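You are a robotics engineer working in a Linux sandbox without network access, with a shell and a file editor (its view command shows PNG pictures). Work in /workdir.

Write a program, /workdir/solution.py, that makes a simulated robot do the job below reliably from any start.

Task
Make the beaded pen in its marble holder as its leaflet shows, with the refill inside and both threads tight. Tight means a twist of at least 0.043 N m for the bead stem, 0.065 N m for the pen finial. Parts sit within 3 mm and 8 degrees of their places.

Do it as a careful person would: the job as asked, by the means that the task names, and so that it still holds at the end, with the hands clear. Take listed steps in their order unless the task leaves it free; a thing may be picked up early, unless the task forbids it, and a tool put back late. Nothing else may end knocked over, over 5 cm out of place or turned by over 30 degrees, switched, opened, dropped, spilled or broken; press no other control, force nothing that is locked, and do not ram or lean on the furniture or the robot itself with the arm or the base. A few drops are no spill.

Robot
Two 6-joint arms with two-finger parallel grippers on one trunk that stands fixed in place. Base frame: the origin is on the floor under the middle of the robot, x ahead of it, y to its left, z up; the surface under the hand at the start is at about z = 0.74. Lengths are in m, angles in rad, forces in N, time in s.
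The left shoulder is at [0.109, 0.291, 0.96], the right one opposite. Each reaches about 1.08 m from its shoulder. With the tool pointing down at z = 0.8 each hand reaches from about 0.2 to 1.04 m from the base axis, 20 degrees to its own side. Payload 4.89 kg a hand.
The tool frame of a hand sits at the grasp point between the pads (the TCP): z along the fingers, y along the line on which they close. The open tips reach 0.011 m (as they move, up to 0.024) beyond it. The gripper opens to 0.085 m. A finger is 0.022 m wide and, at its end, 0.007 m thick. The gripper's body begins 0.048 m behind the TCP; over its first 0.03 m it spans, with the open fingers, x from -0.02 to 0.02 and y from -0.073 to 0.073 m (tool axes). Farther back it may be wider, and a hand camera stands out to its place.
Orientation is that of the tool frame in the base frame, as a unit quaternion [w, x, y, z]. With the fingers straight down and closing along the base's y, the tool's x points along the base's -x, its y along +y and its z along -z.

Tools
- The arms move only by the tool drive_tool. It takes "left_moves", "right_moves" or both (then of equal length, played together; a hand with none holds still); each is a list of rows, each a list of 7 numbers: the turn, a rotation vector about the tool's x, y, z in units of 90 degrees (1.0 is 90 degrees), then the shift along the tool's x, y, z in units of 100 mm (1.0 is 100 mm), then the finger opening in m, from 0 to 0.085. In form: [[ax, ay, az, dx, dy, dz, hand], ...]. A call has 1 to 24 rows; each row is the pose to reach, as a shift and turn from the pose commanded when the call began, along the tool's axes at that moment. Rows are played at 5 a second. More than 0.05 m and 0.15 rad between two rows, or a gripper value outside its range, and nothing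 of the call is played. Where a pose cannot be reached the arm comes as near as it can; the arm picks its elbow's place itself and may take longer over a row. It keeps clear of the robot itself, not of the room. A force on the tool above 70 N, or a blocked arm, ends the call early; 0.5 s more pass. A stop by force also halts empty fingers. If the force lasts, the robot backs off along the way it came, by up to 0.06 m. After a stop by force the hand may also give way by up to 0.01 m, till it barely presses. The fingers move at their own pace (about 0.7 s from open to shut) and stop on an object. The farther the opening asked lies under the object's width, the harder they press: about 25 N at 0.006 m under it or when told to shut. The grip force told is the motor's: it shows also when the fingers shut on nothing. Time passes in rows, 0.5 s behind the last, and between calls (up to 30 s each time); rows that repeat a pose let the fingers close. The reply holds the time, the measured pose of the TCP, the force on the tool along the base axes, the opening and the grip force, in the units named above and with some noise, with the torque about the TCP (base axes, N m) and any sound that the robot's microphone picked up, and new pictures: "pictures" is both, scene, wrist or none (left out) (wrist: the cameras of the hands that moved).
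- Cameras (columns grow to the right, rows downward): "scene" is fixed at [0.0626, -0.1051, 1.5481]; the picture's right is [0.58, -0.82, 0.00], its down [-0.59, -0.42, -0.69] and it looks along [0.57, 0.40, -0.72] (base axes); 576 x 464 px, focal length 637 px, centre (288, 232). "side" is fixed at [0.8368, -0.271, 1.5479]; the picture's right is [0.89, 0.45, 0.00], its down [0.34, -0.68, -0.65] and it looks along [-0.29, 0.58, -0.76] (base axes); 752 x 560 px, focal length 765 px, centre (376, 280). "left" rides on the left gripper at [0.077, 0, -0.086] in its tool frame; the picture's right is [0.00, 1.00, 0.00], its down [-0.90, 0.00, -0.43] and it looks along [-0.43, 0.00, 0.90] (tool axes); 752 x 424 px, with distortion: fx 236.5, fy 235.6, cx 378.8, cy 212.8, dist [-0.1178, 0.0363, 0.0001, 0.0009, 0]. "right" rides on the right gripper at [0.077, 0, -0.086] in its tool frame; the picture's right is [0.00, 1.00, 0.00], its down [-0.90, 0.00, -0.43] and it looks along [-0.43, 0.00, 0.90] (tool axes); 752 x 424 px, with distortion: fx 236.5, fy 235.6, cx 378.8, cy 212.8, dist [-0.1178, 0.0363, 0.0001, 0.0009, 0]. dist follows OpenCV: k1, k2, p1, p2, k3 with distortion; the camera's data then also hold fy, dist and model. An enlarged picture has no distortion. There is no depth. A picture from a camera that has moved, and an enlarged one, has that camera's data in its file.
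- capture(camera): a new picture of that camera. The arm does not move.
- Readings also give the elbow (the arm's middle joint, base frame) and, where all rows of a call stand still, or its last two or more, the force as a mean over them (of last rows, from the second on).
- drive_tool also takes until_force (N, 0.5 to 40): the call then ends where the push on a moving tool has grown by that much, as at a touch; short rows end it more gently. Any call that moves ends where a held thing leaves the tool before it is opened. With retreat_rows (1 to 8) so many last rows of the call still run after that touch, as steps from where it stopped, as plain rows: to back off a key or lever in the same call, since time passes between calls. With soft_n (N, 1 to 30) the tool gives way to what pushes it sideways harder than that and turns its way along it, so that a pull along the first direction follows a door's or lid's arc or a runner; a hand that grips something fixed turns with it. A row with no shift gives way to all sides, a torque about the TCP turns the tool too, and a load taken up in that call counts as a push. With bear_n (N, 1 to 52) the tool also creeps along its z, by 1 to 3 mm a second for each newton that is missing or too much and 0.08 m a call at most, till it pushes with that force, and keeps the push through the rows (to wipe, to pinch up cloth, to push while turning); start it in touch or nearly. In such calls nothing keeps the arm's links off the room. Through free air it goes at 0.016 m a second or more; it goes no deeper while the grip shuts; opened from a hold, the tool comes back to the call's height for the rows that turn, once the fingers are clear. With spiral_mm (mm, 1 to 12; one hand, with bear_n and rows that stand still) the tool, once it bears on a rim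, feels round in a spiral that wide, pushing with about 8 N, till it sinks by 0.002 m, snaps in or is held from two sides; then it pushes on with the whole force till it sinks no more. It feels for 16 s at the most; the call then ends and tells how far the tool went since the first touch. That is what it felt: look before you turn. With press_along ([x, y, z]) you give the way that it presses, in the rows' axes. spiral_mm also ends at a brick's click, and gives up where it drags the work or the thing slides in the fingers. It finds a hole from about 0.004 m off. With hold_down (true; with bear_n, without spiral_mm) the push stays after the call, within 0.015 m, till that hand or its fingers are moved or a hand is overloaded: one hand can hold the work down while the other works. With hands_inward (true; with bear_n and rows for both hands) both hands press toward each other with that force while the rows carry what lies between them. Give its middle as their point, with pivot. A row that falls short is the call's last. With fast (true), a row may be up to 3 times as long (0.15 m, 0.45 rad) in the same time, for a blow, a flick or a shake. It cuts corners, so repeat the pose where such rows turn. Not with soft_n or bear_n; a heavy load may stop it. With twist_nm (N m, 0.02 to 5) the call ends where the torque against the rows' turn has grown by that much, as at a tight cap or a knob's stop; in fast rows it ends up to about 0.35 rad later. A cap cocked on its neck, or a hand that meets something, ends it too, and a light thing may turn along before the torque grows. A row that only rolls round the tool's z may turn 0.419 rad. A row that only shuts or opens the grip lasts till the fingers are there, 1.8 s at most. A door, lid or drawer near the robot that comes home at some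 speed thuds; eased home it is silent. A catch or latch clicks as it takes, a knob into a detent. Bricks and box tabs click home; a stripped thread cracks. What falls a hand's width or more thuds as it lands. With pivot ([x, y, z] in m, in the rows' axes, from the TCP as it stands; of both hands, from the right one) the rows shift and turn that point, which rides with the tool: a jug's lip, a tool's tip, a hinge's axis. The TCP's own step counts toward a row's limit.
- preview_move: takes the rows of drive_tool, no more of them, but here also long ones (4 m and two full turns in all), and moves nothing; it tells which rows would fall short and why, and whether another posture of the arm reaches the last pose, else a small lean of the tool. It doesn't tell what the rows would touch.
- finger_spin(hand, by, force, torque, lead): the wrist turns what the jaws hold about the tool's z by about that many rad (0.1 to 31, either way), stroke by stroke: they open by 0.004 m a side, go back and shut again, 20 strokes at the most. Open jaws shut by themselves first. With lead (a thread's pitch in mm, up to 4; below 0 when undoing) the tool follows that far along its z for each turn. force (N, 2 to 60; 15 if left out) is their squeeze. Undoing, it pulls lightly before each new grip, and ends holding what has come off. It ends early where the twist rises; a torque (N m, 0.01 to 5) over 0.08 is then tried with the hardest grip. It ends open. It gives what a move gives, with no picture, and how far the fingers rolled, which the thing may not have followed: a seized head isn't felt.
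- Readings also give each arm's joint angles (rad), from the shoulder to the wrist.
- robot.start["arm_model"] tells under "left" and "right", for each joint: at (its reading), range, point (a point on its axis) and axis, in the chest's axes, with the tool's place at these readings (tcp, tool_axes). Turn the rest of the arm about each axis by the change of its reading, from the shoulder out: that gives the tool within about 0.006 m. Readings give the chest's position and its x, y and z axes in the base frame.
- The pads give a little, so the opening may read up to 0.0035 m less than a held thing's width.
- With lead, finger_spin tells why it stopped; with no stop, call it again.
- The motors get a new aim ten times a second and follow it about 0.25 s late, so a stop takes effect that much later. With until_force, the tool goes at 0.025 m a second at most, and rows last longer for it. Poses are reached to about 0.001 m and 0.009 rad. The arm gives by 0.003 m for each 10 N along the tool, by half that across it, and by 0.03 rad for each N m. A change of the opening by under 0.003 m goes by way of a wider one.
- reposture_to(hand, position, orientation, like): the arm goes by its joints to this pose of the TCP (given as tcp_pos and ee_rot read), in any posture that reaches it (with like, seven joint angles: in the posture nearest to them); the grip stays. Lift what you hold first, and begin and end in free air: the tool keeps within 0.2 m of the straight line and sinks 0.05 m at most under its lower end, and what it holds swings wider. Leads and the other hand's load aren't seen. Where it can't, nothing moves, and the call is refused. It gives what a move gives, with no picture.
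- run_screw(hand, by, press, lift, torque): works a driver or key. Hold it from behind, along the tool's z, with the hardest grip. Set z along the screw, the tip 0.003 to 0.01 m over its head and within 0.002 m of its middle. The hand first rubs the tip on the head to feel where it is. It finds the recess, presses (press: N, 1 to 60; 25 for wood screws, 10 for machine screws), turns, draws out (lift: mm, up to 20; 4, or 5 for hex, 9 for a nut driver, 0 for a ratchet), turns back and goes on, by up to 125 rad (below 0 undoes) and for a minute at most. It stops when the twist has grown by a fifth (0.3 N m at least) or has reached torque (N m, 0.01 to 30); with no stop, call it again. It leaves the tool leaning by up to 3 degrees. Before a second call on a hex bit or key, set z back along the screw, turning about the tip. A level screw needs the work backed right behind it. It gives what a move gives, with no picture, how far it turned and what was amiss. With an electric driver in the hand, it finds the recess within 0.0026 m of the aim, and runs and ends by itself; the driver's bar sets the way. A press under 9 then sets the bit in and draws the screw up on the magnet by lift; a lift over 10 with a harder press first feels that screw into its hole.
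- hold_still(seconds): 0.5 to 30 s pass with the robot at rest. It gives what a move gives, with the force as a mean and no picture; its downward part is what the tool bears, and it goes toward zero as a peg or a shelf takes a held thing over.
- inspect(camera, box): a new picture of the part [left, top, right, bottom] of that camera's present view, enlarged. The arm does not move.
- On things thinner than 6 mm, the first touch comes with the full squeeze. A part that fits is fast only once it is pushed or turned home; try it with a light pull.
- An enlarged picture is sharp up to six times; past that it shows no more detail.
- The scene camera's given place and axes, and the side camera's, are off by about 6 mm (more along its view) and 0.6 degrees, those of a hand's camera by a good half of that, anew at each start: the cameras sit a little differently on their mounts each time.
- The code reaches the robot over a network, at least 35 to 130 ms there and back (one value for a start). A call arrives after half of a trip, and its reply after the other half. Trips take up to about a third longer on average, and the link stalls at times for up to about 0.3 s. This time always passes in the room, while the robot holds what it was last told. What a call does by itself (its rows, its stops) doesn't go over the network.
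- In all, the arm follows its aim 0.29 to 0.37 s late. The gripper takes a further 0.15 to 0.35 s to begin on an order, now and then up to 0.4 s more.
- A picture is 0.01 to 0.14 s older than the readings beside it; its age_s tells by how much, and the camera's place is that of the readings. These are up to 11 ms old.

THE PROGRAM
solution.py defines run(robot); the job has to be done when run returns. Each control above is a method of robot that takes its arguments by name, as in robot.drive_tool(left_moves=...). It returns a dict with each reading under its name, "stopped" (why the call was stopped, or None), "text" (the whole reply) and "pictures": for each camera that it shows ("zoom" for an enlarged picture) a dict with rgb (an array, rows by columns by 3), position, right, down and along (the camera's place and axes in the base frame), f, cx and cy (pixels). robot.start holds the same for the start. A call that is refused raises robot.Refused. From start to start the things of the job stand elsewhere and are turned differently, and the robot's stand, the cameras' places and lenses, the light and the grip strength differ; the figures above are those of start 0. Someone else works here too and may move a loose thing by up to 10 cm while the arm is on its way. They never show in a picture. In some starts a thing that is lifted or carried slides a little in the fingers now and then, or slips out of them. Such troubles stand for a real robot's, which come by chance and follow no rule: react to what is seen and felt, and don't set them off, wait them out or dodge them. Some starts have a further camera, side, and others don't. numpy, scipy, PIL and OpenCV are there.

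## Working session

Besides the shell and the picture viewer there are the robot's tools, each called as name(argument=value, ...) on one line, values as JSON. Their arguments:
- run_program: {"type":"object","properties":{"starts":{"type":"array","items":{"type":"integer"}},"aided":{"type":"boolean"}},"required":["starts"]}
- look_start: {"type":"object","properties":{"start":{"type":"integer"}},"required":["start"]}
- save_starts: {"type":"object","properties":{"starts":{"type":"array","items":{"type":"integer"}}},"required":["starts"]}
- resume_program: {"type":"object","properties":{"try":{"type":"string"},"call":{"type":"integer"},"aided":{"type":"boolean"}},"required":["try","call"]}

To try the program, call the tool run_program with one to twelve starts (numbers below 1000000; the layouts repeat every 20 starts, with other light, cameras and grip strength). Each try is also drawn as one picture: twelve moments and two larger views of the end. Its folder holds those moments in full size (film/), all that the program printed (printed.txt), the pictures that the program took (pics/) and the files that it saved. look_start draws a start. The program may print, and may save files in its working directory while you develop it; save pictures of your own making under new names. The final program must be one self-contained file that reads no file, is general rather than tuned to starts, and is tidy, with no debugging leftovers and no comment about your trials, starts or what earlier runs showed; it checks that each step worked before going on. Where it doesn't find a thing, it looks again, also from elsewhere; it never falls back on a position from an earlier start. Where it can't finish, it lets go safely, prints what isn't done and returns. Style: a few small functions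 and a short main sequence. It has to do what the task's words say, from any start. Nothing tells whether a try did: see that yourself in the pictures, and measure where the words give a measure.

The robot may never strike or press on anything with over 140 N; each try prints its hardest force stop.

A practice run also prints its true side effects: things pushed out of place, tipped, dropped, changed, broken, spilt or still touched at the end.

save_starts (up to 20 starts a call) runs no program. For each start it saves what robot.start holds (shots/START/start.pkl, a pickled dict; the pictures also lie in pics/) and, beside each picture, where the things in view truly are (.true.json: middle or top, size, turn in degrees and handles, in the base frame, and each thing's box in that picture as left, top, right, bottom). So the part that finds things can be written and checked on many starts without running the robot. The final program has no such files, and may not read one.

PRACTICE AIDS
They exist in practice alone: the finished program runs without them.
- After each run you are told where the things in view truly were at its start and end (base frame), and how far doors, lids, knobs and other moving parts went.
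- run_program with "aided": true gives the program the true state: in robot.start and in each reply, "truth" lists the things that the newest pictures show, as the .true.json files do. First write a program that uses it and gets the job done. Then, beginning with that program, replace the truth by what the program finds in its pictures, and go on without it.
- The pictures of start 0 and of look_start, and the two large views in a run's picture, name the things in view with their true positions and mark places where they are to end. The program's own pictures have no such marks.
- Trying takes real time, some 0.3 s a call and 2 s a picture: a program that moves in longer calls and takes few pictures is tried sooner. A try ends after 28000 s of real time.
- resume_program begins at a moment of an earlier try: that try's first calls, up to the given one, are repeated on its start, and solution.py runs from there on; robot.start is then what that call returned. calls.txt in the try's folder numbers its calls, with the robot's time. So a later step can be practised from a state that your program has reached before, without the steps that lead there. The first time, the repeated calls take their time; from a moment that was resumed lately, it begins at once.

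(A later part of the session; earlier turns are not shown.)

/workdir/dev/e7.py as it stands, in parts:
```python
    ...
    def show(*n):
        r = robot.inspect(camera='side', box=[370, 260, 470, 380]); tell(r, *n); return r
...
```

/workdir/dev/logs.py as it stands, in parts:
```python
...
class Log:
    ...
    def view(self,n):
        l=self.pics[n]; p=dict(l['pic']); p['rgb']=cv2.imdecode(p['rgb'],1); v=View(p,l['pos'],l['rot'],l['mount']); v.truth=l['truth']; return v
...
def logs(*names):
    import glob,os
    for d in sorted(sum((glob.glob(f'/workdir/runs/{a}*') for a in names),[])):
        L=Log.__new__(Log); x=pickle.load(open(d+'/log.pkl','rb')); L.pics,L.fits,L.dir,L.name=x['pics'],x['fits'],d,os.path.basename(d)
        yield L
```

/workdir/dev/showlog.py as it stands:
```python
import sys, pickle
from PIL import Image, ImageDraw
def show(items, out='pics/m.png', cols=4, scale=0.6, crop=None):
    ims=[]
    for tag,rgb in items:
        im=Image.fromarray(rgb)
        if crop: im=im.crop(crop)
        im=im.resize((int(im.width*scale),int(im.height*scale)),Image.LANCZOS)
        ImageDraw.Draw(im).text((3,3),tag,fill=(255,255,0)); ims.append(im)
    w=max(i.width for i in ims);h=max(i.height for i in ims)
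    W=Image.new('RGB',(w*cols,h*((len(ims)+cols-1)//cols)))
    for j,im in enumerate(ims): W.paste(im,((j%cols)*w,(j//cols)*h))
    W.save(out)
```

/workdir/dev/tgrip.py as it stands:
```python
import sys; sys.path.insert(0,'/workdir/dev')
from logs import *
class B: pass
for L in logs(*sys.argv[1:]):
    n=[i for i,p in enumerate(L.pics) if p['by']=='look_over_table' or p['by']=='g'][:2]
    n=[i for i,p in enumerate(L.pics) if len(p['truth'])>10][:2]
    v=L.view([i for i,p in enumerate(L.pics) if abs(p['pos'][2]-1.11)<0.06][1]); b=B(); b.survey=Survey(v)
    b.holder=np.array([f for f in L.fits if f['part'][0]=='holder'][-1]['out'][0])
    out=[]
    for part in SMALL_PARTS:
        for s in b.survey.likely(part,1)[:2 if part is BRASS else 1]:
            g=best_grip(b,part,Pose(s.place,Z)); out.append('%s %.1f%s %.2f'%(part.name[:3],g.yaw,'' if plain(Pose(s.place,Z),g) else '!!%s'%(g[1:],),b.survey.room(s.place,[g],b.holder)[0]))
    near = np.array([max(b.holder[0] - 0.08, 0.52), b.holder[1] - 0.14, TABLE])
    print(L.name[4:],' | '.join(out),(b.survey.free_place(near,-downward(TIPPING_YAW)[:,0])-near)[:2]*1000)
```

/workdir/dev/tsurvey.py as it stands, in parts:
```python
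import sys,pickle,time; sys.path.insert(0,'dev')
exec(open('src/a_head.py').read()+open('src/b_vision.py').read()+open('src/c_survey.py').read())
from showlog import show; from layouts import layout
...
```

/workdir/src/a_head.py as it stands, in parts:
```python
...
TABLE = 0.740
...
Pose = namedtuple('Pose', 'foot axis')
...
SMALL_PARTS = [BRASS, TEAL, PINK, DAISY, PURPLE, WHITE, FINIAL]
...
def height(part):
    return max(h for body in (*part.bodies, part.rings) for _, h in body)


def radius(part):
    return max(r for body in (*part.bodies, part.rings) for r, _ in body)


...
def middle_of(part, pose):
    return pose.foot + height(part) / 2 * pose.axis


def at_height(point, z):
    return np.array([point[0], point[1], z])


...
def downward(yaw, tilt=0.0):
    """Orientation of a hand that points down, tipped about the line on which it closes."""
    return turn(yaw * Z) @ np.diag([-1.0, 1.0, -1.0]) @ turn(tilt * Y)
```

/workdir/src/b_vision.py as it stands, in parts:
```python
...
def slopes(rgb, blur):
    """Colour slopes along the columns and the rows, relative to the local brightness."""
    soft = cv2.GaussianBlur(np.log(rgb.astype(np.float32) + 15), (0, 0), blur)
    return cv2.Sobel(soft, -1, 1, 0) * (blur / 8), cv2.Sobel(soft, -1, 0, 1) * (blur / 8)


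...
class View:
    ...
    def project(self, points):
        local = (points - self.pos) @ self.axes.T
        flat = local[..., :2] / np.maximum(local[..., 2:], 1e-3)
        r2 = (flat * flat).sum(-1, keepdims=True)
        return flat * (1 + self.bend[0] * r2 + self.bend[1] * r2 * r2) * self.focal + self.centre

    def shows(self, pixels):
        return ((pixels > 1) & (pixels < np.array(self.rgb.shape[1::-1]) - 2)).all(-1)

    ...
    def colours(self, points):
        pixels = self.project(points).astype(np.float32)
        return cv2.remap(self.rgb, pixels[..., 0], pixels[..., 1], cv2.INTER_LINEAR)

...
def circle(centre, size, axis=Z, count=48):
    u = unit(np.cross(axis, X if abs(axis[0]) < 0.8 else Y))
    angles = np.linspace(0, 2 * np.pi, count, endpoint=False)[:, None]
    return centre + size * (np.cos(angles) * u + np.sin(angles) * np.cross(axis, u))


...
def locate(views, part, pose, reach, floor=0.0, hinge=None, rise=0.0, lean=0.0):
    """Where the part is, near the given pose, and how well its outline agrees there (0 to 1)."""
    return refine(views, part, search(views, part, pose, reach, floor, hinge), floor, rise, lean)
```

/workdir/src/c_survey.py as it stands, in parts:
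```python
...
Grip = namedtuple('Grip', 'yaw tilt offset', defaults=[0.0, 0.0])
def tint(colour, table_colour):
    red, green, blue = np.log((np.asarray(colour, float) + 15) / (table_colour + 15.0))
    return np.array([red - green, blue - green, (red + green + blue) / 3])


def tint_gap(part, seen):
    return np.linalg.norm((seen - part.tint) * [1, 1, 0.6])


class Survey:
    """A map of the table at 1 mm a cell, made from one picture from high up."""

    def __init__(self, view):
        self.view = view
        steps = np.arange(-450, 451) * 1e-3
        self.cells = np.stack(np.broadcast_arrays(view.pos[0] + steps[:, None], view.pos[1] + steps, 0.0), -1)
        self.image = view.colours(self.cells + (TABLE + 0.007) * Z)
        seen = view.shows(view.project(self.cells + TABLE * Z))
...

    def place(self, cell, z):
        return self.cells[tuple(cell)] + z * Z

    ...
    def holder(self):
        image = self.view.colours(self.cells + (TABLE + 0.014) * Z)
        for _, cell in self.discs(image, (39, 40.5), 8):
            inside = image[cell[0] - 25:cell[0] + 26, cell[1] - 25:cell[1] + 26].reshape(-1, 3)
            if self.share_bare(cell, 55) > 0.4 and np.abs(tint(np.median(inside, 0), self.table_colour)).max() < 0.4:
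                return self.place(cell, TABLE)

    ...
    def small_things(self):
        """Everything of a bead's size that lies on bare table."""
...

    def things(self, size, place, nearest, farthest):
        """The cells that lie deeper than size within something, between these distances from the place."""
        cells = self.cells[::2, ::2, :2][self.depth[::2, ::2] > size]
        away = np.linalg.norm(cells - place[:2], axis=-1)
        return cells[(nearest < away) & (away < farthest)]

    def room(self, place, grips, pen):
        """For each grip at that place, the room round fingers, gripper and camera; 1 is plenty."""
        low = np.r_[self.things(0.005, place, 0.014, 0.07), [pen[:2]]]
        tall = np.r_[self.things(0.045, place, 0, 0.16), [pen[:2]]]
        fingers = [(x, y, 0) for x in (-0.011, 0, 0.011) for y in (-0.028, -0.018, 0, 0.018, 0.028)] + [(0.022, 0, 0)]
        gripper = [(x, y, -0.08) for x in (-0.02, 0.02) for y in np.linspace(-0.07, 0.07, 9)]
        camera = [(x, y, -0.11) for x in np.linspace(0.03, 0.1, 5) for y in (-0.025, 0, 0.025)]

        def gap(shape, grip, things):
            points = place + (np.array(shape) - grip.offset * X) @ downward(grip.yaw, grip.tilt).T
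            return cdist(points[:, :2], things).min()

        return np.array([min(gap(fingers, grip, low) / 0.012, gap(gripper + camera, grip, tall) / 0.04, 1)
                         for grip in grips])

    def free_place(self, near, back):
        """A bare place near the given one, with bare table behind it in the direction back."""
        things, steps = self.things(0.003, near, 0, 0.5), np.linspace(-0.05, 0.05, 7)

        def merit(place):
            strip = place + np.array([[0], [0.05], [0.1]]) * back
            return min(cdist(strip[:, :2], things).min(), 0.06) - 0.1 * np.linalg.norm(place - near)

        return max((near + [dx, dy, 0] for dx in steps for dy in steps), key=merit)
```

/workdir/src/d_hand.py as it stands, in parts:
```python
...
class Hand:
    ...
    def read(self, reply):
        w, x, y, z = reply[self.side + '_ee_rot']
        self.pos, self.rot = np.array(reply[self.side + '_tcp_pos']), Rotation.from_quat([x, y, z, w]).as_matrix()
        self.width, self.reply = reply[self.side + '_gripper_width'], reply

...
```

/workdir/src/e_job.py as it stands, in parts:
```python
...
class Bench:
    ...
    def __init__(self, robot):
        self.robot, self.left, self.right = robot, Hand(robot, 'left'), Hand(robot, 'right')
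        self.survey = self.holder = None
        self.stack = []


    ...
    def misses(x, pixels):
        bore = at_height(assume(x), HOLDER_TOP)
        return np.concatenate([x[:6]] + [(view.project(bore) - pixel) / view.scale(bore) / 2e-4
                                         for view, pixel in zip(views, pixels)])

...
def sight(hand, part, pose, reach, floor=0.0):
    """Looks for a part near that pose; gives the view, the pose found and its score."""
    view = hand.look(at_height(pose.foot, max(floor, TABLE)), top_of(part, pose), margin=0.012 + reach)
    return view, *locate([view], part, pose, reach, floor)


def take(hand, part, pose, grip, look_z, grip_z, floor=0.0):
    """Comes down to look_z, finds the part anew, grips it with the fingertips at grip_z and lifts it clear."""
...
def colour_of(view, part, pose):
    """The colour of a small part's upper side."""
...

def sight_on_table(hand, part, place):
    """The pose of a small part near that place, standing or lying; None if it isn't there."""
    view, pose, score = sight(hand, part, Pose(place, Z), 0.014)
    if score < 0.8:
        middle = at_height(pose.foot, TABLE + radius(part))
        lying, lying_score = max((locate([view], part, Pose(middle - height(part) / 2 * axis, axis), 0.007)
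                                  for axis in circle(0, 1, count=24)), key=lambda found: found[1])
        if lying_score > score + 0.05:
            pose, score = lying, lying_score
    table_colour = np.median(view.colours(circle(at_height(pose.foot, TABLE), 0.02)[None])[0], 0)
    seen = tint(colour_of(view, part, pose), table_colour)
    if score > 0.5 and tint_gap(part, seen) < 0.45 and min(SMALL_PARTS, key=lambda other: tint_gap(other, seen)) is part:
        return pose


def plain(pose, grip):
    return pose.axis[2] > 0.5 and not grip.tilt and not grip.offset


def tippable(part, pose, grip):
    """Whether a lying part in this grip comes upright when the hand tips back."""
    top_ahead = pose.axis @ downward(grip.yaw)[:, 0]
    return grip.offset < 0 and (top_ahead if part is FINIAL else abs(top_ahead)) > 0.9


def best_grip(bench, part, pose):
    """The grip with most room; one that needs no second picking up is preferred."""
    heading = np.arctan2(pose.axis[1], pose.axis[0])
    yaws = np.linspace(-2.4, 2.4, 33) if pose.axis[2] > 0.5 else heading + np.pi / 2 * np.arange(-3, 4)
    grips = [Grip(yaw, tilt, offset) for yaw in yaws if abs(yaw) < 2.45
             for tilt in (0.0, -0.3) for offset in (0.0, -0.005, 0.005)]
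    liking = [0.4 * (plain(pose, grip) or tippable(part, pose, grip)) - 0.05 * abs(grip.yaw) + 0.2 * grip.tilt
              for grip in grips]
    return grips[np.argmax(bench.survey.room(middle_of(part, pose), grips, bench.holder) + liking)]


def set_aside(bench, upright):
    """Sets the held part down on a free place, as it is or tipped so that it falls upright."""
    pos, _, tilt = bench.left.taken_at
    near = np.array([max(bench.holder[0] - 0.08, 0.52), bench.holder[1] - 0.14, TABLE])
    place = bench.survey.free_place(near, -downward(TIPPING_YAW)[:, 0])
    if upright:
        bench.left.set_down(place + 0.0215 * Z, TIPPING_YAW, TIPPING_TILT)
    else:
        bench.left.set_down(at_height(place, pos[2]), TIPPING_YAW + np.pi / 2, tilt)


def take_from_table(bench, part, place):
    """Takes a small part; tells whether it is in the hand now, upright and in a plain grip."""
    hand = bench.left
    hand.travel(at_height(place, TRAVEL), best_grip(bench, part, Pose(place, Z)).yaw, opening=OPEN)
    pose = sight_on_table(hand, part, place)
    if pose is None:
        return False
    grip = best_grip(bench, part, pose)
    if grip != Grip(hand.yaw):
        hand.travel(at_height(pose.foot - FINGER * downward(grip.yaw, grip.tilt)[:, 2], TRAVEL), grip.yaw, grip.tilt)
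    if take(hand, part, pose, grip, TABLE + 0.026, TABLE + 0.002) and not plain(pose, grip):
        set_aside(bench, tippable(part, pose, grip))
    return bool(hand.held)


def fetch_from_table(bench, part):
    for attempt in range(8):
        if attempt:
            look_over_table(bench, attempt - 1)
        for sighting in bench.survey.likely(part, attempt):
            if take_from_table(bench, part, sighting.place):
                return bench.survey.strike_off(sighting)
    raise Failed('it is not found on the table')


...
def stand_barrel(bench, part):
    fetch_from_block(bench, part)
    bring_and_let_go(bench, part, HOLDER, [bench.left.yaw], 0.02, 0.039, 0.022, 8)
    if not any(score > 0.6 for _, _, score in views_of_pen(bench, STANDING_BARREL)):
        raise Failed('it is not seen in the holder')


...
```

View /workdir/pics/m.png

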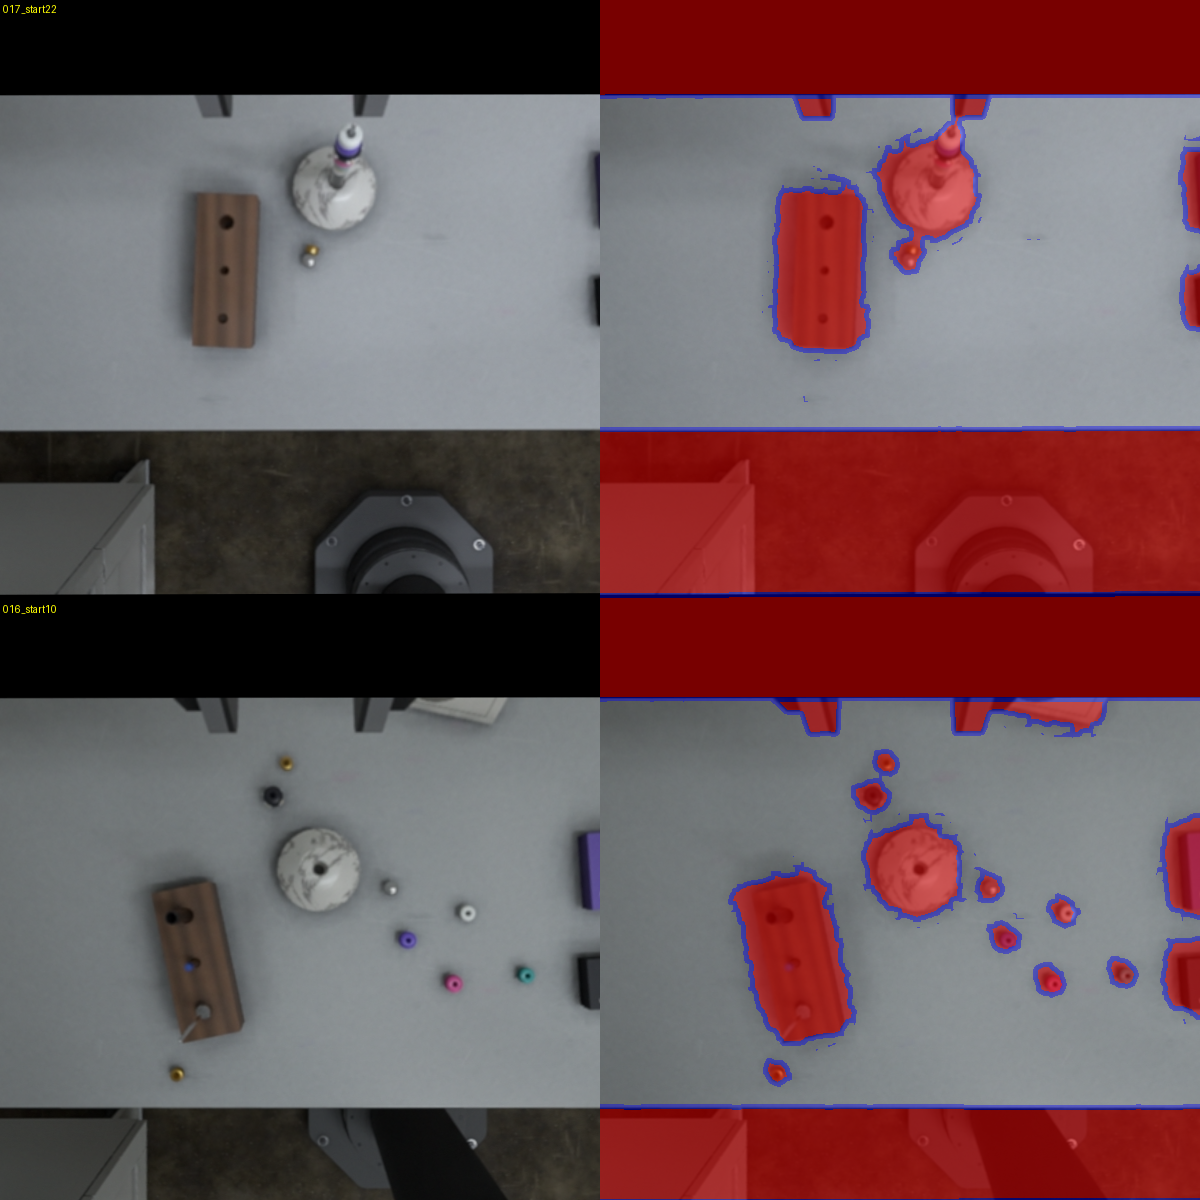

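```bash
cd /workdir; python3 - <<'EOF'
def sub(path, old, new):
    s=open(path).read(); assert s.count(old)==1, (path, old, s.count(old)); open(path,'w').write(s.replace(old,new))
c='src/c_survey.py'
sub(c,"self.things(0.005, place, 0.014, 0.07)","self.things(0.008, place, 0.014, 0.07)")
sub(c,"for y in (-0.028, -0.018, 0, 0.018, 0.028)] + [(0.022, 0, 0)]","for y in np.linspace(-0.027, 0.027, 7)] + [(0.022, 0, 0)]")
sub(c,'''        return np.array([min(gap(fingers, grip, low) / 0.012, gap(gripper + camera, grip, tall) / 0.04, 1)
                         for grip in grips])
''','''        gaps = [min(gap(fingers, grip, low) - 0.0015, (gap(gripper + camera, grip, tall) - 0.015) / 2) for grip in grips]
        return np.sqrt(np.clip(np.array(gaps) / 0.012, 0, 1))
''')
e='src/e_job.py'
sub(e,'''    """The grip with most room; one that needs no second picking up is preferred."""
''','''    """The grip with most room, unlike those that have missed; one that saves work later is preferred."""
''')
sub(e,"for offset in (0.0, -0.005, 0.005)]","for offset in (0.0, -0.007, 0.007)]")
sub(e,'''- 0.05 * abs(grip.yaw) + 0.2 * grip.tilt
              for grip in grips]''','''- 0.04 * abs(grip.yaw) + 0.2 * grip.tilt
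              - 0.5 * sum(abs(grip.yaw - miss.yaw) < 0.5 and grip.offset == miss.offset for miss in bench.misses)
              for grip in grips]''')
sub(e,'''    if take(hand, part, pose, grip, TABLE + 0.026, TABLE + 0.002) and not plain(pose, grip):
        set_aside''','''    if not take(hand, part, pose, grip, TABLE + 0.026, TABLE + 0.002):
        bench.misses.append(grip)
    elif not plain(pose, grip):
        set_aside''')
sub(e,'''def fetch_from_table(bench, part):
''','''def fetch_from_table(bench, part):
    bench.misses = []
''')
sub(e,"        self.stack = []\n","        self.stack, self.misses = [], []\n")
sub(e,"score + 0.05:","score + 0.07:")
sub(e,"score > 0.6 for _, _, score in views_of_pen","score > 0.65 for _, _, score in views_of_pen")
EOF
sed -i 's/b=B();/b=B(); b.misses=[];/' dev/tgrip.py; python3 dev/tgrip.py 015_start4 016 017
```

```text
start4 bra 0.5 1.00 | tea 0.0 1.00 | pin 0.1 1.00 | dai 0.9!!(0.0, -0.007) 0.72 | pur 0.3 1.00 | whi -0.9 1.00 | fin 0.0 1.00 [-33.33 -16.67]
start10 bra 0.0 0.00 | bra 2.4 0.94 | tea 0.0 1.00 | pin 0.8!!(0.0, -0.007) 0.88 | dai -0.3 0.95 | pur 0.0 1.00 | whi 0.0 0.64 | fin 1.0 1.00 [50.  0.]
start11 bra -0.3 1.00 | bra 0.0 1.00 | tea 0.0 1.00 | pin -0.4 0.57 | dai -0.9 0.61 | pur -2.4 0.46 | whi 0.0 1.00 | fin 0.6 0.98 [0. 0.]
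start2 bra 0.0 1.00 | bra 0.0 1.00 | tea 0.0 1.00 | pin 0.0 1.00 | dai 2.2 0.53 | pur 0.0 1.00 | whi -0.4 1.00 | fin -0.4 1.00 [-33.33  50.  ]
start5 bra -2.4!!(-0.3, -0.007) 0.94 | bra 0.0 1.00 | tea -2.4 0.68 | pin -2.4 0.24 | dai 0.9!!(0.0, -0.007) 0.77 | pur -2.2 1.00 | whi -1.1 1.00 | fin -0.8 1.00 [50.   16.67]
start6 bra -2.4 0.84 | bra 0.0 1.00 | tea 0.0 1.00 | pin -0.3 0.51 | dai 0.6 0.40 | pur 0.5 1.00 | whi -1.5!!(0.0, -0.007) 0.72 | fin -0.9 1.00 [-50.  50.]
start7 bra 0.0 1.00 | bra 0.0 1.00 | tea -0.9 1.00 | pin 0.0 1.00 | dai 0.9!!(0.0, -0.007) 0.79 | pur 0.8 1.00 | whi -1.2 0.56 | fin -1.2 1.00 [50. 50.]
start8 bra -1.1 1.00 | bra -0.8 1.00 | tea 0.0 1.00 | pin 0.0 1.00 | dai 1.5!!(0.0, -0.007) 0.85 | pur -1.2 0.52 | whi -0.4 1.00 | fin 0.0 1.00 [-33.33  16.67]
start9 bra 0.3 1.00 | bra 1.9 1.00 | tea 0.1 0.99 | pin -2.4 0.44 | dai 0.0 0.00 | pur -0.4 0.88 | whi -1.1 1.00 | fin 0.0 1.00 [-16.67   0.  ]
start12 bra 0.0 1.00 | bra 0.8 0.37 | tea -2.2 0.44 | pin 0.0 1.00 | dai 0.8!!(0.0, -0.007) 0.85 | pur 0.0 1.00 | whi 0.0 1.00 | fin -0.6 1.00 [-33.33  33.33]
start13 bra 0.0 1.00 | bra -2.4!!(0.0, -0.007) 0.71 | tea 0.0 1.00 | pin 0.5 1.00 | dai 0.9!!(0.0, -0.007) 0.83 | pur 0.0 1.00 | whi -2.4 0.20 | fin 0.0 1.00 [16.67  0.  ]
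start14 bra 1.8 0.89 | bra 0.0 1.00 | tea -1.1 1.00 | pin -0.6 1.00 | dai 0.0 0.64 | pur -2.1 0.84 | whi -1.3 1.00 | fin -2.4 0.89 [16.67  0.  ]
start15 bra -1.3 1.00 | bra -1.3 1.00 | tea 0.0 1.00 | pin -0.9 0.60 | dai 0.8!!(0.0, -0.007) 0.87 | pur 0.0 1.00 | whi -2.4 0.46 | fin 0.0 1.00 [-50.    33.33]
start16 bra 2.2 1.00 | bra 0.0 1.00 | tea 0.0 1.00 | pin -1.2 0.44 | dai -1.1 0.18 | pur 0.0 1.00 | whi 0.0 1.00 | fin 1.0 1.00 [-50.   0.]
start17 bra 0.0 1.00 | bra -2.4 0.76 | tea 0.0 1.00 | pin 2.4 0.96 | dai 1.0!!(0.0, -0.007) 0.63 | pur -0.4 0.59 | whi 0.0 1.00 | fin 0.0 1.00 [-50.   -33.33]
start18 bra 1.9 1.00 | bra 0.0 1.00 | tea 0.0 0.98 | pin -1.3 0.50 | dai 0.9!!(0.0, -0.007) 0.50 | pur 0.0 1.00 | whi 0.0 1.00 | fin 0.0 1.00 [-33.33  33.33]
start19 bra -1.1 1.00 | bra 1.0 0.32 | tea 0.0 1.00 | pin 0.6 0.62 | dai 0.1 0.48 | pur -2.1 0.90 | whi -1.2 0.63 | fin -1.2 0.63 [-16.67  16.67]
start20 bra -2.4 0.98 | bra 0.0 1.00 | tea -0.6 1.00 | pin 0.0 1.00 | dai 0.1 0.45 | pur -0.3 1.00 | whi -0.9 1.00 | fin 0.0 1.00 [ 0.   16.67]
start21 bra 0.0 1.00 | bra 0.0 1.00 | tea 0.0 1.00 | pin 0.0 1.00 | dai -0.1 0.41 | pur 0.0 1.00 | whi 0.8 0.92 | fin -1.1 1.00 [-16.67  33.33]
start22 bra 0.0 1.00 | bra 0.0 1.00 | tea 0.0 1.00 | pin 0.0 1.00 | dai 1.2 0.44 | pur 0.0 1.00 | whi 0.5 0.58 | fin 0.5 0.58 [-33.33  50.  ]
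start23 bra 0.0 1.00 | bra 0.0 1.00 | tea 0.0 1.00 | pin 2.2 0.37 | dai -0.1 1.00 | pur 0.0 1.00 | whi -0.3 0.59 | fin 0.0 1.00 [16.67  0.  ]
```

```bash
cd /workdir; cat > dev/tsight.py <<'EOF'
import sys; sys.path.insert(0,'/workdir/dev')
from logs import *
T=[];F=[]
for L in logs(*sys.argv[1:]):
    i=[i for i,p in enumerate(L.pics) if abs(p['pos'][2]-1.11)<0.06][1]
    v=L.view(i); s=Survey(v)
    tr=np.array([t['centre'][:2] for t in v.truth if 'bead' in t['name'] and 'pen' not in t['name'] or 'finial' in t['name']])
    for g in s.sightings:
        d=np.linalg.norm(tr-g.place[:2],axis=1).min()
        if d<0.005: T.append(g.merit)
        elif d<0.04: F.append((round(d*1000),round(float(g.merit),2)))
print(len(T),np.sort(T)[:25]); print(sorted(F))
L=Log('017_start22')
for n in (56,59,66,67,68):
    v=L.view(n); s=Survey(v)
    tr=np.array([t['centre'][:2] for t in v.truth if 'brass' in t['name'] or 'finial' in t['name']])
    print(n,tr.tolist(),[(g.place[:2].round(3).tolist(),round(float(g.merit),2),g.tint) for g in s.sightings if np.linalg.norm(tr-g.place[:2],axis=1).min()<0.03])
EOF
python3 dev/tsight.py 015_start4 016 017
```

```text
161 [0.92 1.17 1.23 1.24 1.26 1.27 1.27 1.27 1.28 1.28 1.29 1.3  1.3  1.31 1.31 1.32 1.32 1.32 1.32 1.33 1.33 1.33 1.34 1.34 1.34]
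[(5, 1.28), (5, 1.47), (6, 0.83), (6, 1.43), (7, 1.3), (9, 1.29), (11, 0.87), (12, 1.29), (17, 0.92), (25, 0.95), (27, 0.71), (27, 0.76), (29, 0.71), (29, 0.72), (29, 0.73), (29, 0.77), (29, 0.8), (30, 0.76), (30, 0.8), (31, 0.75), (31, 0.81), (32, 0.77), (32, 0.83), (33, 0.76), (33, 0.76), (33, 0.77), (33, 0.78), (33, 0.79), (33, 0.81), (33, 0.86), (34, 0.76), (34, 0.76), (34, 0.8), (35, 0.77), (35, 0.79), (35, 0.83), (36, 0.73), (36, 0.75), (36, 0.79), (37, 0.92), (38, 0.86), (38, 0.9), (39, 0.93), (39, 0.95), (40, 0.91)]
56 [[0.776, 0.251], [0.834, 0.232], [0.765, 0.254]] [([0.778, 0.251], 0.96, array([ 0.1 , -0.32, -0.26]))]
59 [[0.776, 0.251], [0.834, 0.232], [0.765, 0.254]] [([0.778, 0.257], 1.11, array([ 0.05, -0.32, -0.55])), ([0.764, 0.254], 1.1, array([ 0.01, -0.  , -0.2 ]))]
66 [[0.776, 0.251], [0.835, 0.23], [0.765, 0.254]] [([0.778, 0.253], 1.03, array([ 0.11, -0.21, -0.3 ])), ([0.765, 0.255], 1.1, array([ 0.01, -0.02, -0.19]))]
67 [[0.776, 0.251], [0.835, 0.23], [0.765, 0.254]] [([0.778, 0.258], 1.08, array([ 0.03, -0.28, -0.53]))]
68 [[0.776, 0.251], [0.835, 0.23], [0.765, 0.254]] [([0.778, 0.254], 1.06, array([ 0.12, -0.23, -0.3 ])), ([0.765, 0.252], 1.07, array([ 0.01, -0.01, -0.17]))]
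```

```bash
cd /workdir; python3 - <<'EOF'
def sub(path, old, new):
    s=open(path).read(); assert s.count(old)==1, (path, old, s.count(old)); open(path,'w').write(s.replace(old,new))
c='src/c_survey.py'
s=open(c).read()
i=s.index('class Survey:'); j=s.index('    def place(self, cell, z):')
s=s[:i]+'''class Map:
    """A picture laid flat on the table, with how deep each cell lies within something that isn't bare table."""

    def __init__(self, view, middle, cell, count):
        self.view = view
        steps = np.arange(-count, count + 1) * cell
        self.cells = np.stack(np.broadcast_arrays(middle[0] + steps[:, None], middle[1] + steps, 0.0), -1)
        self.image = view.colours(self.cells + (TABLE + 0.007) * Z)
        seen = view.shows(view.project(self.cells + TABLE * Z))
        plain = seen & (np.sqrt(sum(g * g for g in slopes(self.image, 1.0)).sum(-1)) < 0.022)
        patches, _ = ndimage.label(ndimage.binary_opening(plain, np.ones((5, 5))))
        light = self.image.min(-1) > 0.75 * np.percentile(self.image[seen].min(-1), 80)
        self.bare = patches == np.bincount(patches[light & (patches > 0)], minlength=1).argmax()
        self.table_colour = np.median(self.image[self.bare], 0)
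        self.depth = cell * np.where(seen, ndimage.distance_transform_edt(seen & ~self.bare), 10)

    def things(self, depth, place, nearest, farthest):
        """The cells that lie at least so deep within something, between these distances from the place."""
        cells = self.cells[::2, ::2, :2][self.depth[::2, ::2] > depth]
        away = np.linalg.norm(cells - place[:2], axis=-1)
        return cells[(nearest < away) & (away < farthest)]


class Survey(Map):
    """The whole table at 1 mm a cell, from one picture from high up."""

    def __init__(self, view):
        super().__init__(view, view.pos, 0.001, 450)
        self.sightings = self.small_things()

'''+s[j:]
i=s.index('    def things(self, size'); j=s.index('    def free_place(')
s=s[:i]+s[j:]
open(c,'w').write(s)
EOF
cat > dev/tclose.py <<'EOF'
import sys; sys.path.insert(0,'/workdir/dev')
from logs import *
items=[]
for L in logs(*sys.argv[1:]):
    F=[f for f in L.fits if f['reach']==0.014 and f['part'][4:]==() and f['part'][3] and f['score']>0.5]
    for f in (F[3],F[-1]):
        m=Map(L.view(f['views'][0]),f['out'][0],0.0004,105)
        im=m.image; d=m.depth
        o=im.copy(); o[d>0]=(o[d>0]*0.6+[0,0,100]).astype(np.uint8); o[d>0.0015]=(im[d>0.0015]*0.5+[120,0,0]).astype(np.uint8)
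        cv2.circle(o,(105,105),35,(0,255,0),1)
        items+=[(L.name[4:],o[::-1,::-1].copy())]
show(items,cols=8,scale=0.75)
EOF
python3 dev/tclose.py 016 017
```

```text
(no output)
```

View /workdir/pics/m.png

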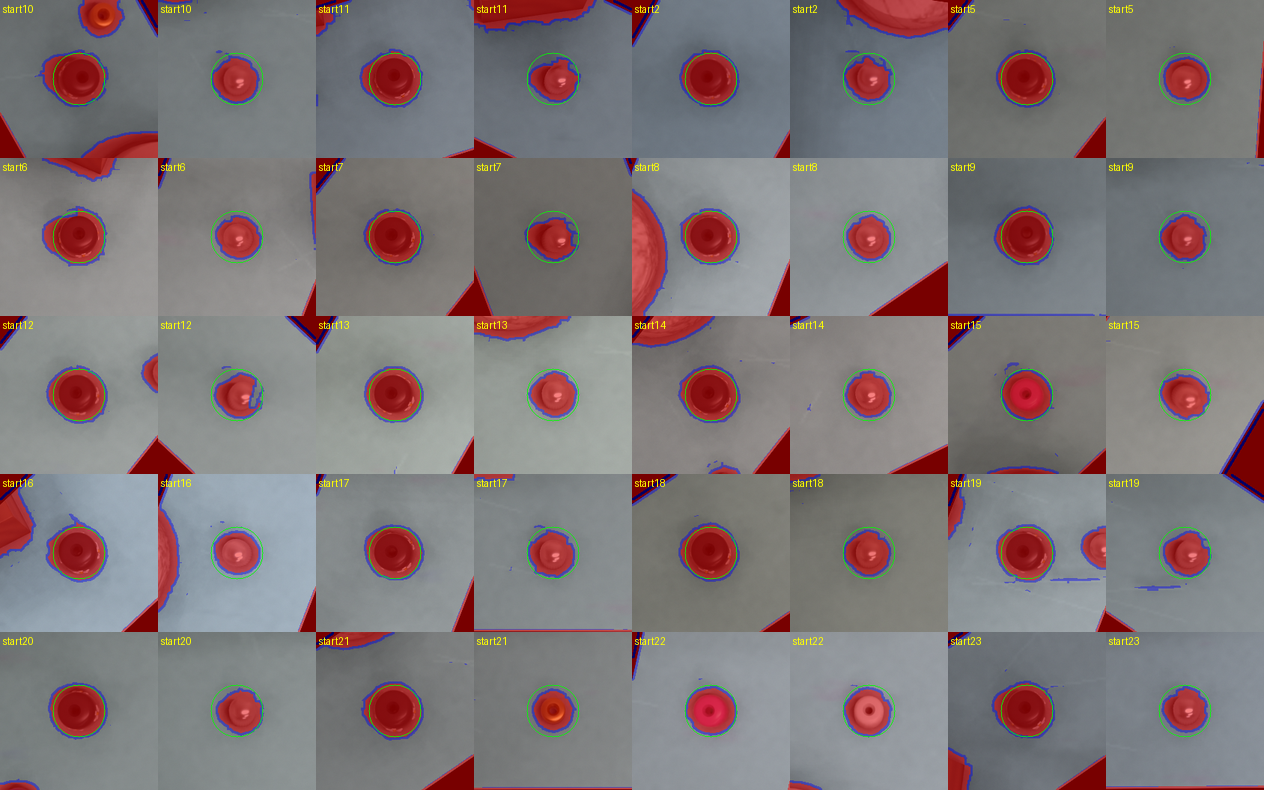

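```bash
cd /workdir; python3 - <<'EOF'
def sub(path, old, new):
    s=open(path).read(); assert s.count(old)==1, (path, old, s.count(old)); open(path,'w').write(s.replace(old,new))
e='src/e_job.py'
s=open(e).read()
i=s.index('def sight_on_table('); j=s.index('def plain(')
s=s[:i]+'''def sight_on_table(hand, part, place):
    """A view of that place, and the pose of the small part there, standing or lying; None if it isn't there."""
    view, pose, score = sight(hand, part, Pose(place, Z), 0.014)
    if score < 0.8:
        middle = at_height(pose.foot, TABLE + radius(part))
        lying, lying_score = max((locate([view], part, Pose(middle - height(part) / 2 * axis, axis), 0.007)
                                  for axis in circle(0, 1, count=24)), key=lambda found: found[1])
        if lying_score > score + 0.07:
            pose, score = lying, lying_score
    table_colour = np.median(view.colours(circle(at_height(pose.foot, TABLE), 0.02)[None])[0], 0)
    seen = tint(colour_of(view, part, pose), table_colour)
    nearest = min(SMALL_PARTS, key=lambda other: tint_gap(other, seen))
    return view, pose if score > 0.5 and nearest is part and tint_gap(part, seen) < 0.45 else None


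'''+s[j:]
i=s.index('def best_grip('); j=s.index('def set_aside(')
s=s[:i]+'''def room(place, grip, low, tall):
    """The room that low things leave round the fingers, and tall ones round gripper and camera; 1 is plenty."""
    fingers = [(x, y, 0) for x in (-0.011, 0, 0.011) for y in np.linspace(-0.027, 0.027, 7)]
    gripper = [(x, y, -0.08) for x in (-0.02, 0.02) for y in np.linspace(-0.07, 0.07, 9)]
    camera = [(x, y, -0.11) for x in np.linspace(0.03, 0.1, 5) for y in (-0.025, 0, 0.025)]

    def gap(shape, things):
        points = place + (np.array(shape) - grip.offset * X) @ downward(grip.yaw, grip.tilt).T
        return cdist(points[:, :2], things).min(initial=1)

    return np.sqrt(np.clip(min(gap(fingers, low), (gap(gripper + camera, tall) - 0.015) / 2) / 0.012, 0, 1))


def best_grip(bench, part, pose, view=None):
    """The grip with most room, unlike those that have missed; one that saves work later is preferred."""
    place, heading = middle_of(part, pose), np.arctan2(pose.axis[1], pose.axis[0])
    tall = np.r_[bench.survey.things(0.045, place, 0, 0.16), [bench.holder[:2]]]
    low = Map(view, place, 0.00025, 160).things(0.002, place, radius(part) + 0.007, 0.04) if view else tall

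    def merit(grip):
        handy = plain(pose, grip) or tippable(part, pose, grip)
        missed = sum(abs(grip.yaw - miss.yaw) < 0.5 and grip.offset == miss.offset for miss in bench.misses)
        return room(place, grip, low, tall) + 0.45 * handy - 0.5 * missed - 0.04 * abs(grip.yaw) + 0.2 * grip.tilt

    yaws = np.linspace(-2.4, 2.4, 33) if pose.axis[2] > 0.5 else heading + np.pi / 2 * np.arange(-3, 4)
    return max((Grip(yaw, tilt, offset) for yaw in yaws if abs(yaw) < 2.45
                for tilt in (0.0, -0.3) for offset in (0.0, -0.007, 0.007)), key=merit)


'''+s[j:]
open(e,'w').write(s)
sub(e,"    pose = sight_on_table(hand, part, place)\n","    view, pose = sight_on_table(hand, part, place)\n")
sub(e,"    grip = best_grip(bench, part, pose)\n","    grip = best_grip(bench, part, pose, view)\n")
EOF
cat > dev/tgrip.py <<'EOF'
import sys; sys.path.insert(0,'/workdir/dev')
from logs import *
class B: pass
P={p.name:p for p in SMALL_PARTS}
_room=room
def room(place,g,low,tall):
    r=_room(place,g,low,tall); R[g]=r; return r
import logs as _l; _l.room=room
for L in logs(*sys.argv[1:]):
    v=L.view([i for i,p in enumerate(L.pics) if abs(p['pos'][2]-1.11)<0.06][1]); b=B(); b.misses=[]; b.survey=Survey(v)
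    b.holder=np.array([f for f in L.fits if f['part'][0]=='holder'][-1]['out'][0])
    out=[]
    for f in L.fits:
        if f['reach']==0.014 and f['part'][0] in P and f['score']>0.5:
            part=P[f['part'][0]]; pose=Pose(*f['out']); R={}
            g0=best_grip(b,part,Pose(*f['guess'])); g=best_grip(b,part,pose,L.view(f['views'][0]))
            out.append('%s %.1f%s%s %.1f'%(part.name[:2],g0.yaw,'' if g0.yaw==g.yaw else '>%.1f'%g.yaw,'' if plain(pose,g) else '!!%s'%(g[1:],),R[g]))
    print(L.name[9:],'|'.join(out))
EOF
time python3 dev/tgrip.py 015_start4 016 017
```

```text
4 br 0.0>0.6 1.0|te 0.0 1.0|pi 0.1 1.0|da -0.8 1.0|pu 0.0 1.0|wh -0.9 1.0|br 0.0 1.0|fi 0.0 1.0
10 br 0.0 0.0|te 0.0 1.0|pi 0.0 1.0|da -0.3>-0.1 0.6|pu 0.0 1.0|wh 0.0 1.0|br -0.4 1.0|fi 0.8>0.9 1.0|fi 0.0 1.0
11 br 0.0 1.0|te 0.0 1.0|pi 0.0 1.0|da 0.0 1.0|pu -2.4!!(-0.3, -0.007) 1.0|wh 0.0 1.0|br -0.3 1.0|fi 0.0 1.0
2 br 0.0 1.0|te 0.0 1.0|pi 0.0 1.0|da -2.4 1.0|pu 0.0 1.0|wh -0.4 1.0|wh -0.4 1.0|wh 0.3 1.0|br 0.0 1.0|fi -0.4 1.0
5 br -2.4!!(-0.3, -0.007) 0.9|te -2.4>2.4 0.6|pi -2.4>2.4 0.8|da 0.0 1.0|pu -2.2>-2.4 1.0|wh 0.0>-0.9 1.0|br 0.0 1.0|fi 0.0 1.0
6 br -2.4>2.4 0.9|te 0.0 1.0|pi 0.0>-0.8 0.7|da 0.0>1.0 0.7|pu 0.5 1.0|wh 0.0>-1.5 0.9|wh 0.0>-1.5 0.9|br 0.0 1.0|fi 0.0 1.0
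7 br 0.0 1.0|te -0.9 1.0|pi 0.0 1.0|da -0.9>-0.8 1.0|pu -0.8>0.8 1.0|wh -0.9 1.0|br 0.0 1.0|fi -1.2 1.0
8 br -1.1 1.0|te 0.0 1.0|pi 0.0 1.0|da 1.2>1.5 1.0|pu 0.0 1.0|wh 0.0 1.0|br -0.8 1.0|fi 0.0>0.1 1.0
9 br 0.3 1.0|te 0.1 1.0|pi 2.4 0.7|da 2.4>-2.4!!(-0.3, -0.007) 1.0|pu -0.4 0.9|wh -1.1 1.0|br 1.9 1.0|fi 0.0 1.0
12 br 0.0 1.0|te 1.8>-2.2 0.4|pi 0.0 1.0|da 0.0>-0.4 1.0|pu 0.0 1.0|wh 0.0 1.0|br 2.1>1.9 0.8|fi 0.0 1.0
13 br 0.0 1.0|te 0.0 1.0|pi 0.5>0.6 1.0|da 0.8>-0.8 1.0|pu 0.0 1.0|wh 2.4!!(-0.3, -0.007) 1.0|br 2.4!!(0.0, -0.007) 0.7|fi 0.0 1.0
14 br 0.3>-1.6 1.0|te -1.1 1.0|pi -0.6 1.0|da 0.0 1.0|pu -2.1>0.9 0.7|wh 0.3 1.0|wh 0.0 1.0|wh 0.0 1.0|wh 0.0 1.0|wh 2.4 0.9|wh 2.4 0.9|wh 2.4>-2.4 0.9
15 br 0.0>-0.9 1.0|br 0.0 1.0|te 0.0 1.0|pi -2.4 1.0|da 0.0>0.8 1.0|pu 0.0 1.0|wh -2.4>2.4 0.6|br 0.1 1.0|fi 0.0 1.0
16 br 2.2>-2.2 1.0|te 0.0 1.0|pi -1.1 1.0|da 1.0>1.5 1.0|pu 0.0 1.0|wh 0.0 1.0|wh 1.0 1.0|wh 1.0>1.2 1.0|wh 0.0 1.0|wh 0.9>-0.8 0.8|wh 1.0>1.2 1.0|wh 0.0 1.0|wh 0.9>1.2 1.0|wh 0.0 1.0|wh 1.0 1.0
17 br 0.0 1.0|te 0.0 1.0|pi 2.4 1.0|da 0.0 1.0|pu 0.0 1.0|wh 0.0 1.0|br -2.4 0.8|fi 0.0 1.0
18 br 1.9>2.1 1.0|te 0.0>-0.6 1.0|pi 0.0 1.0|da -1.1 1.0|pu 0.0 1.0|wh 0.0 1.0|br 0.0 1.0|fi 0.0 1.0
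19 br 0.0>-1.5 1.0|te 0.0 1.0|pi 0.0 1.0|da 0.5>1.0 1.0|pu -2.1 0.9|wh -1.1 1.0|br 1.0 0.4|fi 0.0 1.0
20 br -2.4 1.0|te -0.6 1.0|pi 0.0 1.0|da 0.0 1.0|pu -0.3>-0.1 1.0|wh -0.9 1.0|br 0.0 1.0|fi 0.0 1.0
21 br 0.0 1.0|te 0.0 1.0|pi 0.0 1.0|da 0.0 1.0|pu 0.0 1.0|pu 0.0 1.0|wh 0.9>0.8 1.0|wh 0.0 1.0|wh 0.5>-1.1 1.0|wh 0.0 1.0|wh 0.0 1.0|wh 0.0 1.0|wh 0.5 1.0|wh 0.0 1.0
22 br 0.0 1.0|br 0.0 1.0|te 0.0 1.0|pi 0.0 1.0|da 2.4 1.0|pu 0.0 1.0|wh 0.5>0.0 0.3|wh 0.3 1.0
23 br 0.0 1.0|te 0.0 1.0|pi -2.4>2.4 0.7|da -0.1 1.0|pu 0.0 1.0|wh 0.0 1.0|br 0.0 1.0|fi 0.0 1.0
real	2m1.444s
user	2m7.083s
sys	0m4.757s
```

```bash
cd /workdir; python3 - <<'EOF'
def sub(path, old, new):
    s=open(path).read(); assert s.count(old)==1, (path, old, s.count(old)); open(path,'w').write(s.replace(old,new))
sub('src/c_survey.py','''        self.depth = cell * np.where(seen, ndimage.distance_transform_edt(seen & ~self.bare), 10)
''','''        self.depth = cell * np.where(seen, ndimage.distance_transform_edt(seen & ~self.bare), 10)
''')
EOF
cat > dev/tgrip2.py <<'EOF'
import sys; sys.path.insert(0,'/workdir/dev')
from logs import *
P={p.name:p for p in SMALL_PARTS}
items=[]
for run,name,nth in (('016_start11','purple bead',0),('016_start5','brass bead',0),('016_start9','daisy bead',0),('017_start13','white bead',0),('017_start13','brass bead',1),('017_start12','teal bead',0),('017_start19','brass bead',1),('016_start10','brass bead',0)):
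    L=Log(run); s=Survey(L.view([i for i,p in enumerate(L.pics) if abs(p['pos'][2]-1.11)<0.06][1]))
    holder=np.array([f for f in L.fits if f['part'][0]=='holder'][-1]['out'][0])
    f=[f for f in L.fits if f['reach']==0.014 and f['part'][0]==name and f['score']>0.5][nth]
    pl=f['out'][0]; c=np.round((pl[:2]-s.cells[0,0,:2])*1000).astype(int)
    im=s.image.copy(); im[s.depth>0.045]=(255,0,0); cv2.circle(im,(int(c[1]),int(c[0])),14,(0,255,0),1)
    items.append(('%s %s %.0f'%(run,name,1000*np.linalg.norm(pl-holder)),im[max(0,c[0]-150):c[0]+150,max(0,c[1]-150):c[1]+150][::-1,::-1].copy()))
show(items,cols=4,scale=1)
EOF
python3 dev/tgrip2.py
```

```text
(no output)
```

View /workdir/pics/m.png

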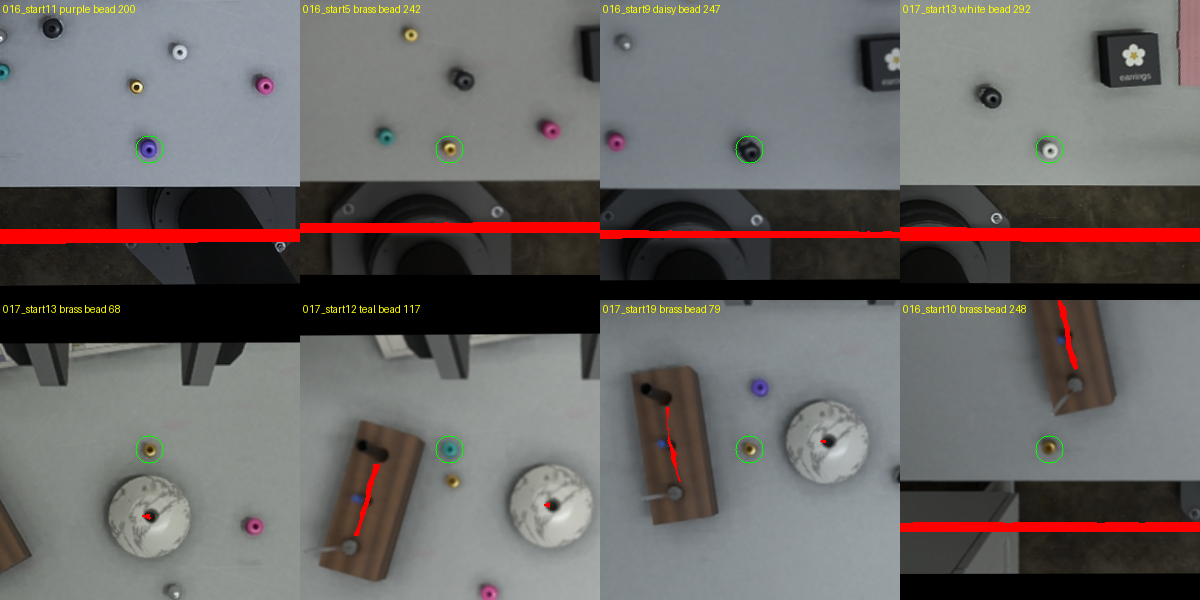

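```bash
cd /workdir; cat > dev/tleaf.py <<'EOF'
import json,glob,numpy as np
for n in range(20):
    T={}
    for f in glob.glob(f'/workdir/shots/{n}/pics/*.true.json'):
        d=json.load(open(f)); d=d if isinstance(d,list) else d.get('things',d)
        for t in d: T[(t['name'],tuple(t['centre']))]=t
    T=list(T.values())
    if n==0: print([(t['name'],t.get('size'),t['centre'][2]) for t in T if 'bead' not in t['name']]); print([t for t in T if 'leaflet' in t['name']])
    h=[t for t in T if 'holder' in t['name']][0]['centre']; l=[t for t in T if 'leaflet' in t['name']][0]
    b=np.array([t['centre'][:2] for t in T if 'bead' in t['name'] and 'stem' not in t['name'] or 'finial' in t['name']])-h[:2]
    print(n,'leaf',np.round(np.array(l['centre'][:2])-h[:2],3),l.get('turn',l.get('yaw')),'far beads',np.round(b[b[:,0]>0.03],3).tolist(),'nearest pen %.3f'%np.linalg.norm(b,axis=1).min())
EOF
python3 dev/tleaf.py
```

```text
[('pen barrel', [0.012, 0.012, 0.078], 0.783), ('ink refill', [0.006, 0.006, 0.055], 0.777), ('pen finial', [0.014, 0.014, 0.014], 0.747), ('earring box', [0.05, 0.05, 0.018], 0.749), ('pink mailer left inner wall', None, 0.741), ('pendant box', [0.048, 0.075, 0.018], 0.749), ('pink mailer left wall top', None, 0.741), ('pen parts block', [0.056, 0.144, 0.034], 0.757)]
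[]Traceback (most recent call last):
  File "/workdir/dev/tleaf.py", line 9, in <module>
    h=[t for t in T if 'holder' in t['name']][0]['centre']; l=[t for t in T if 'leaflet' in t['name']][0]
      ~~~~~~~~~~~~~~~~~~~~~~~~~~~~~~~~~~~~~~~^^^
IndexError: list index out of range
```

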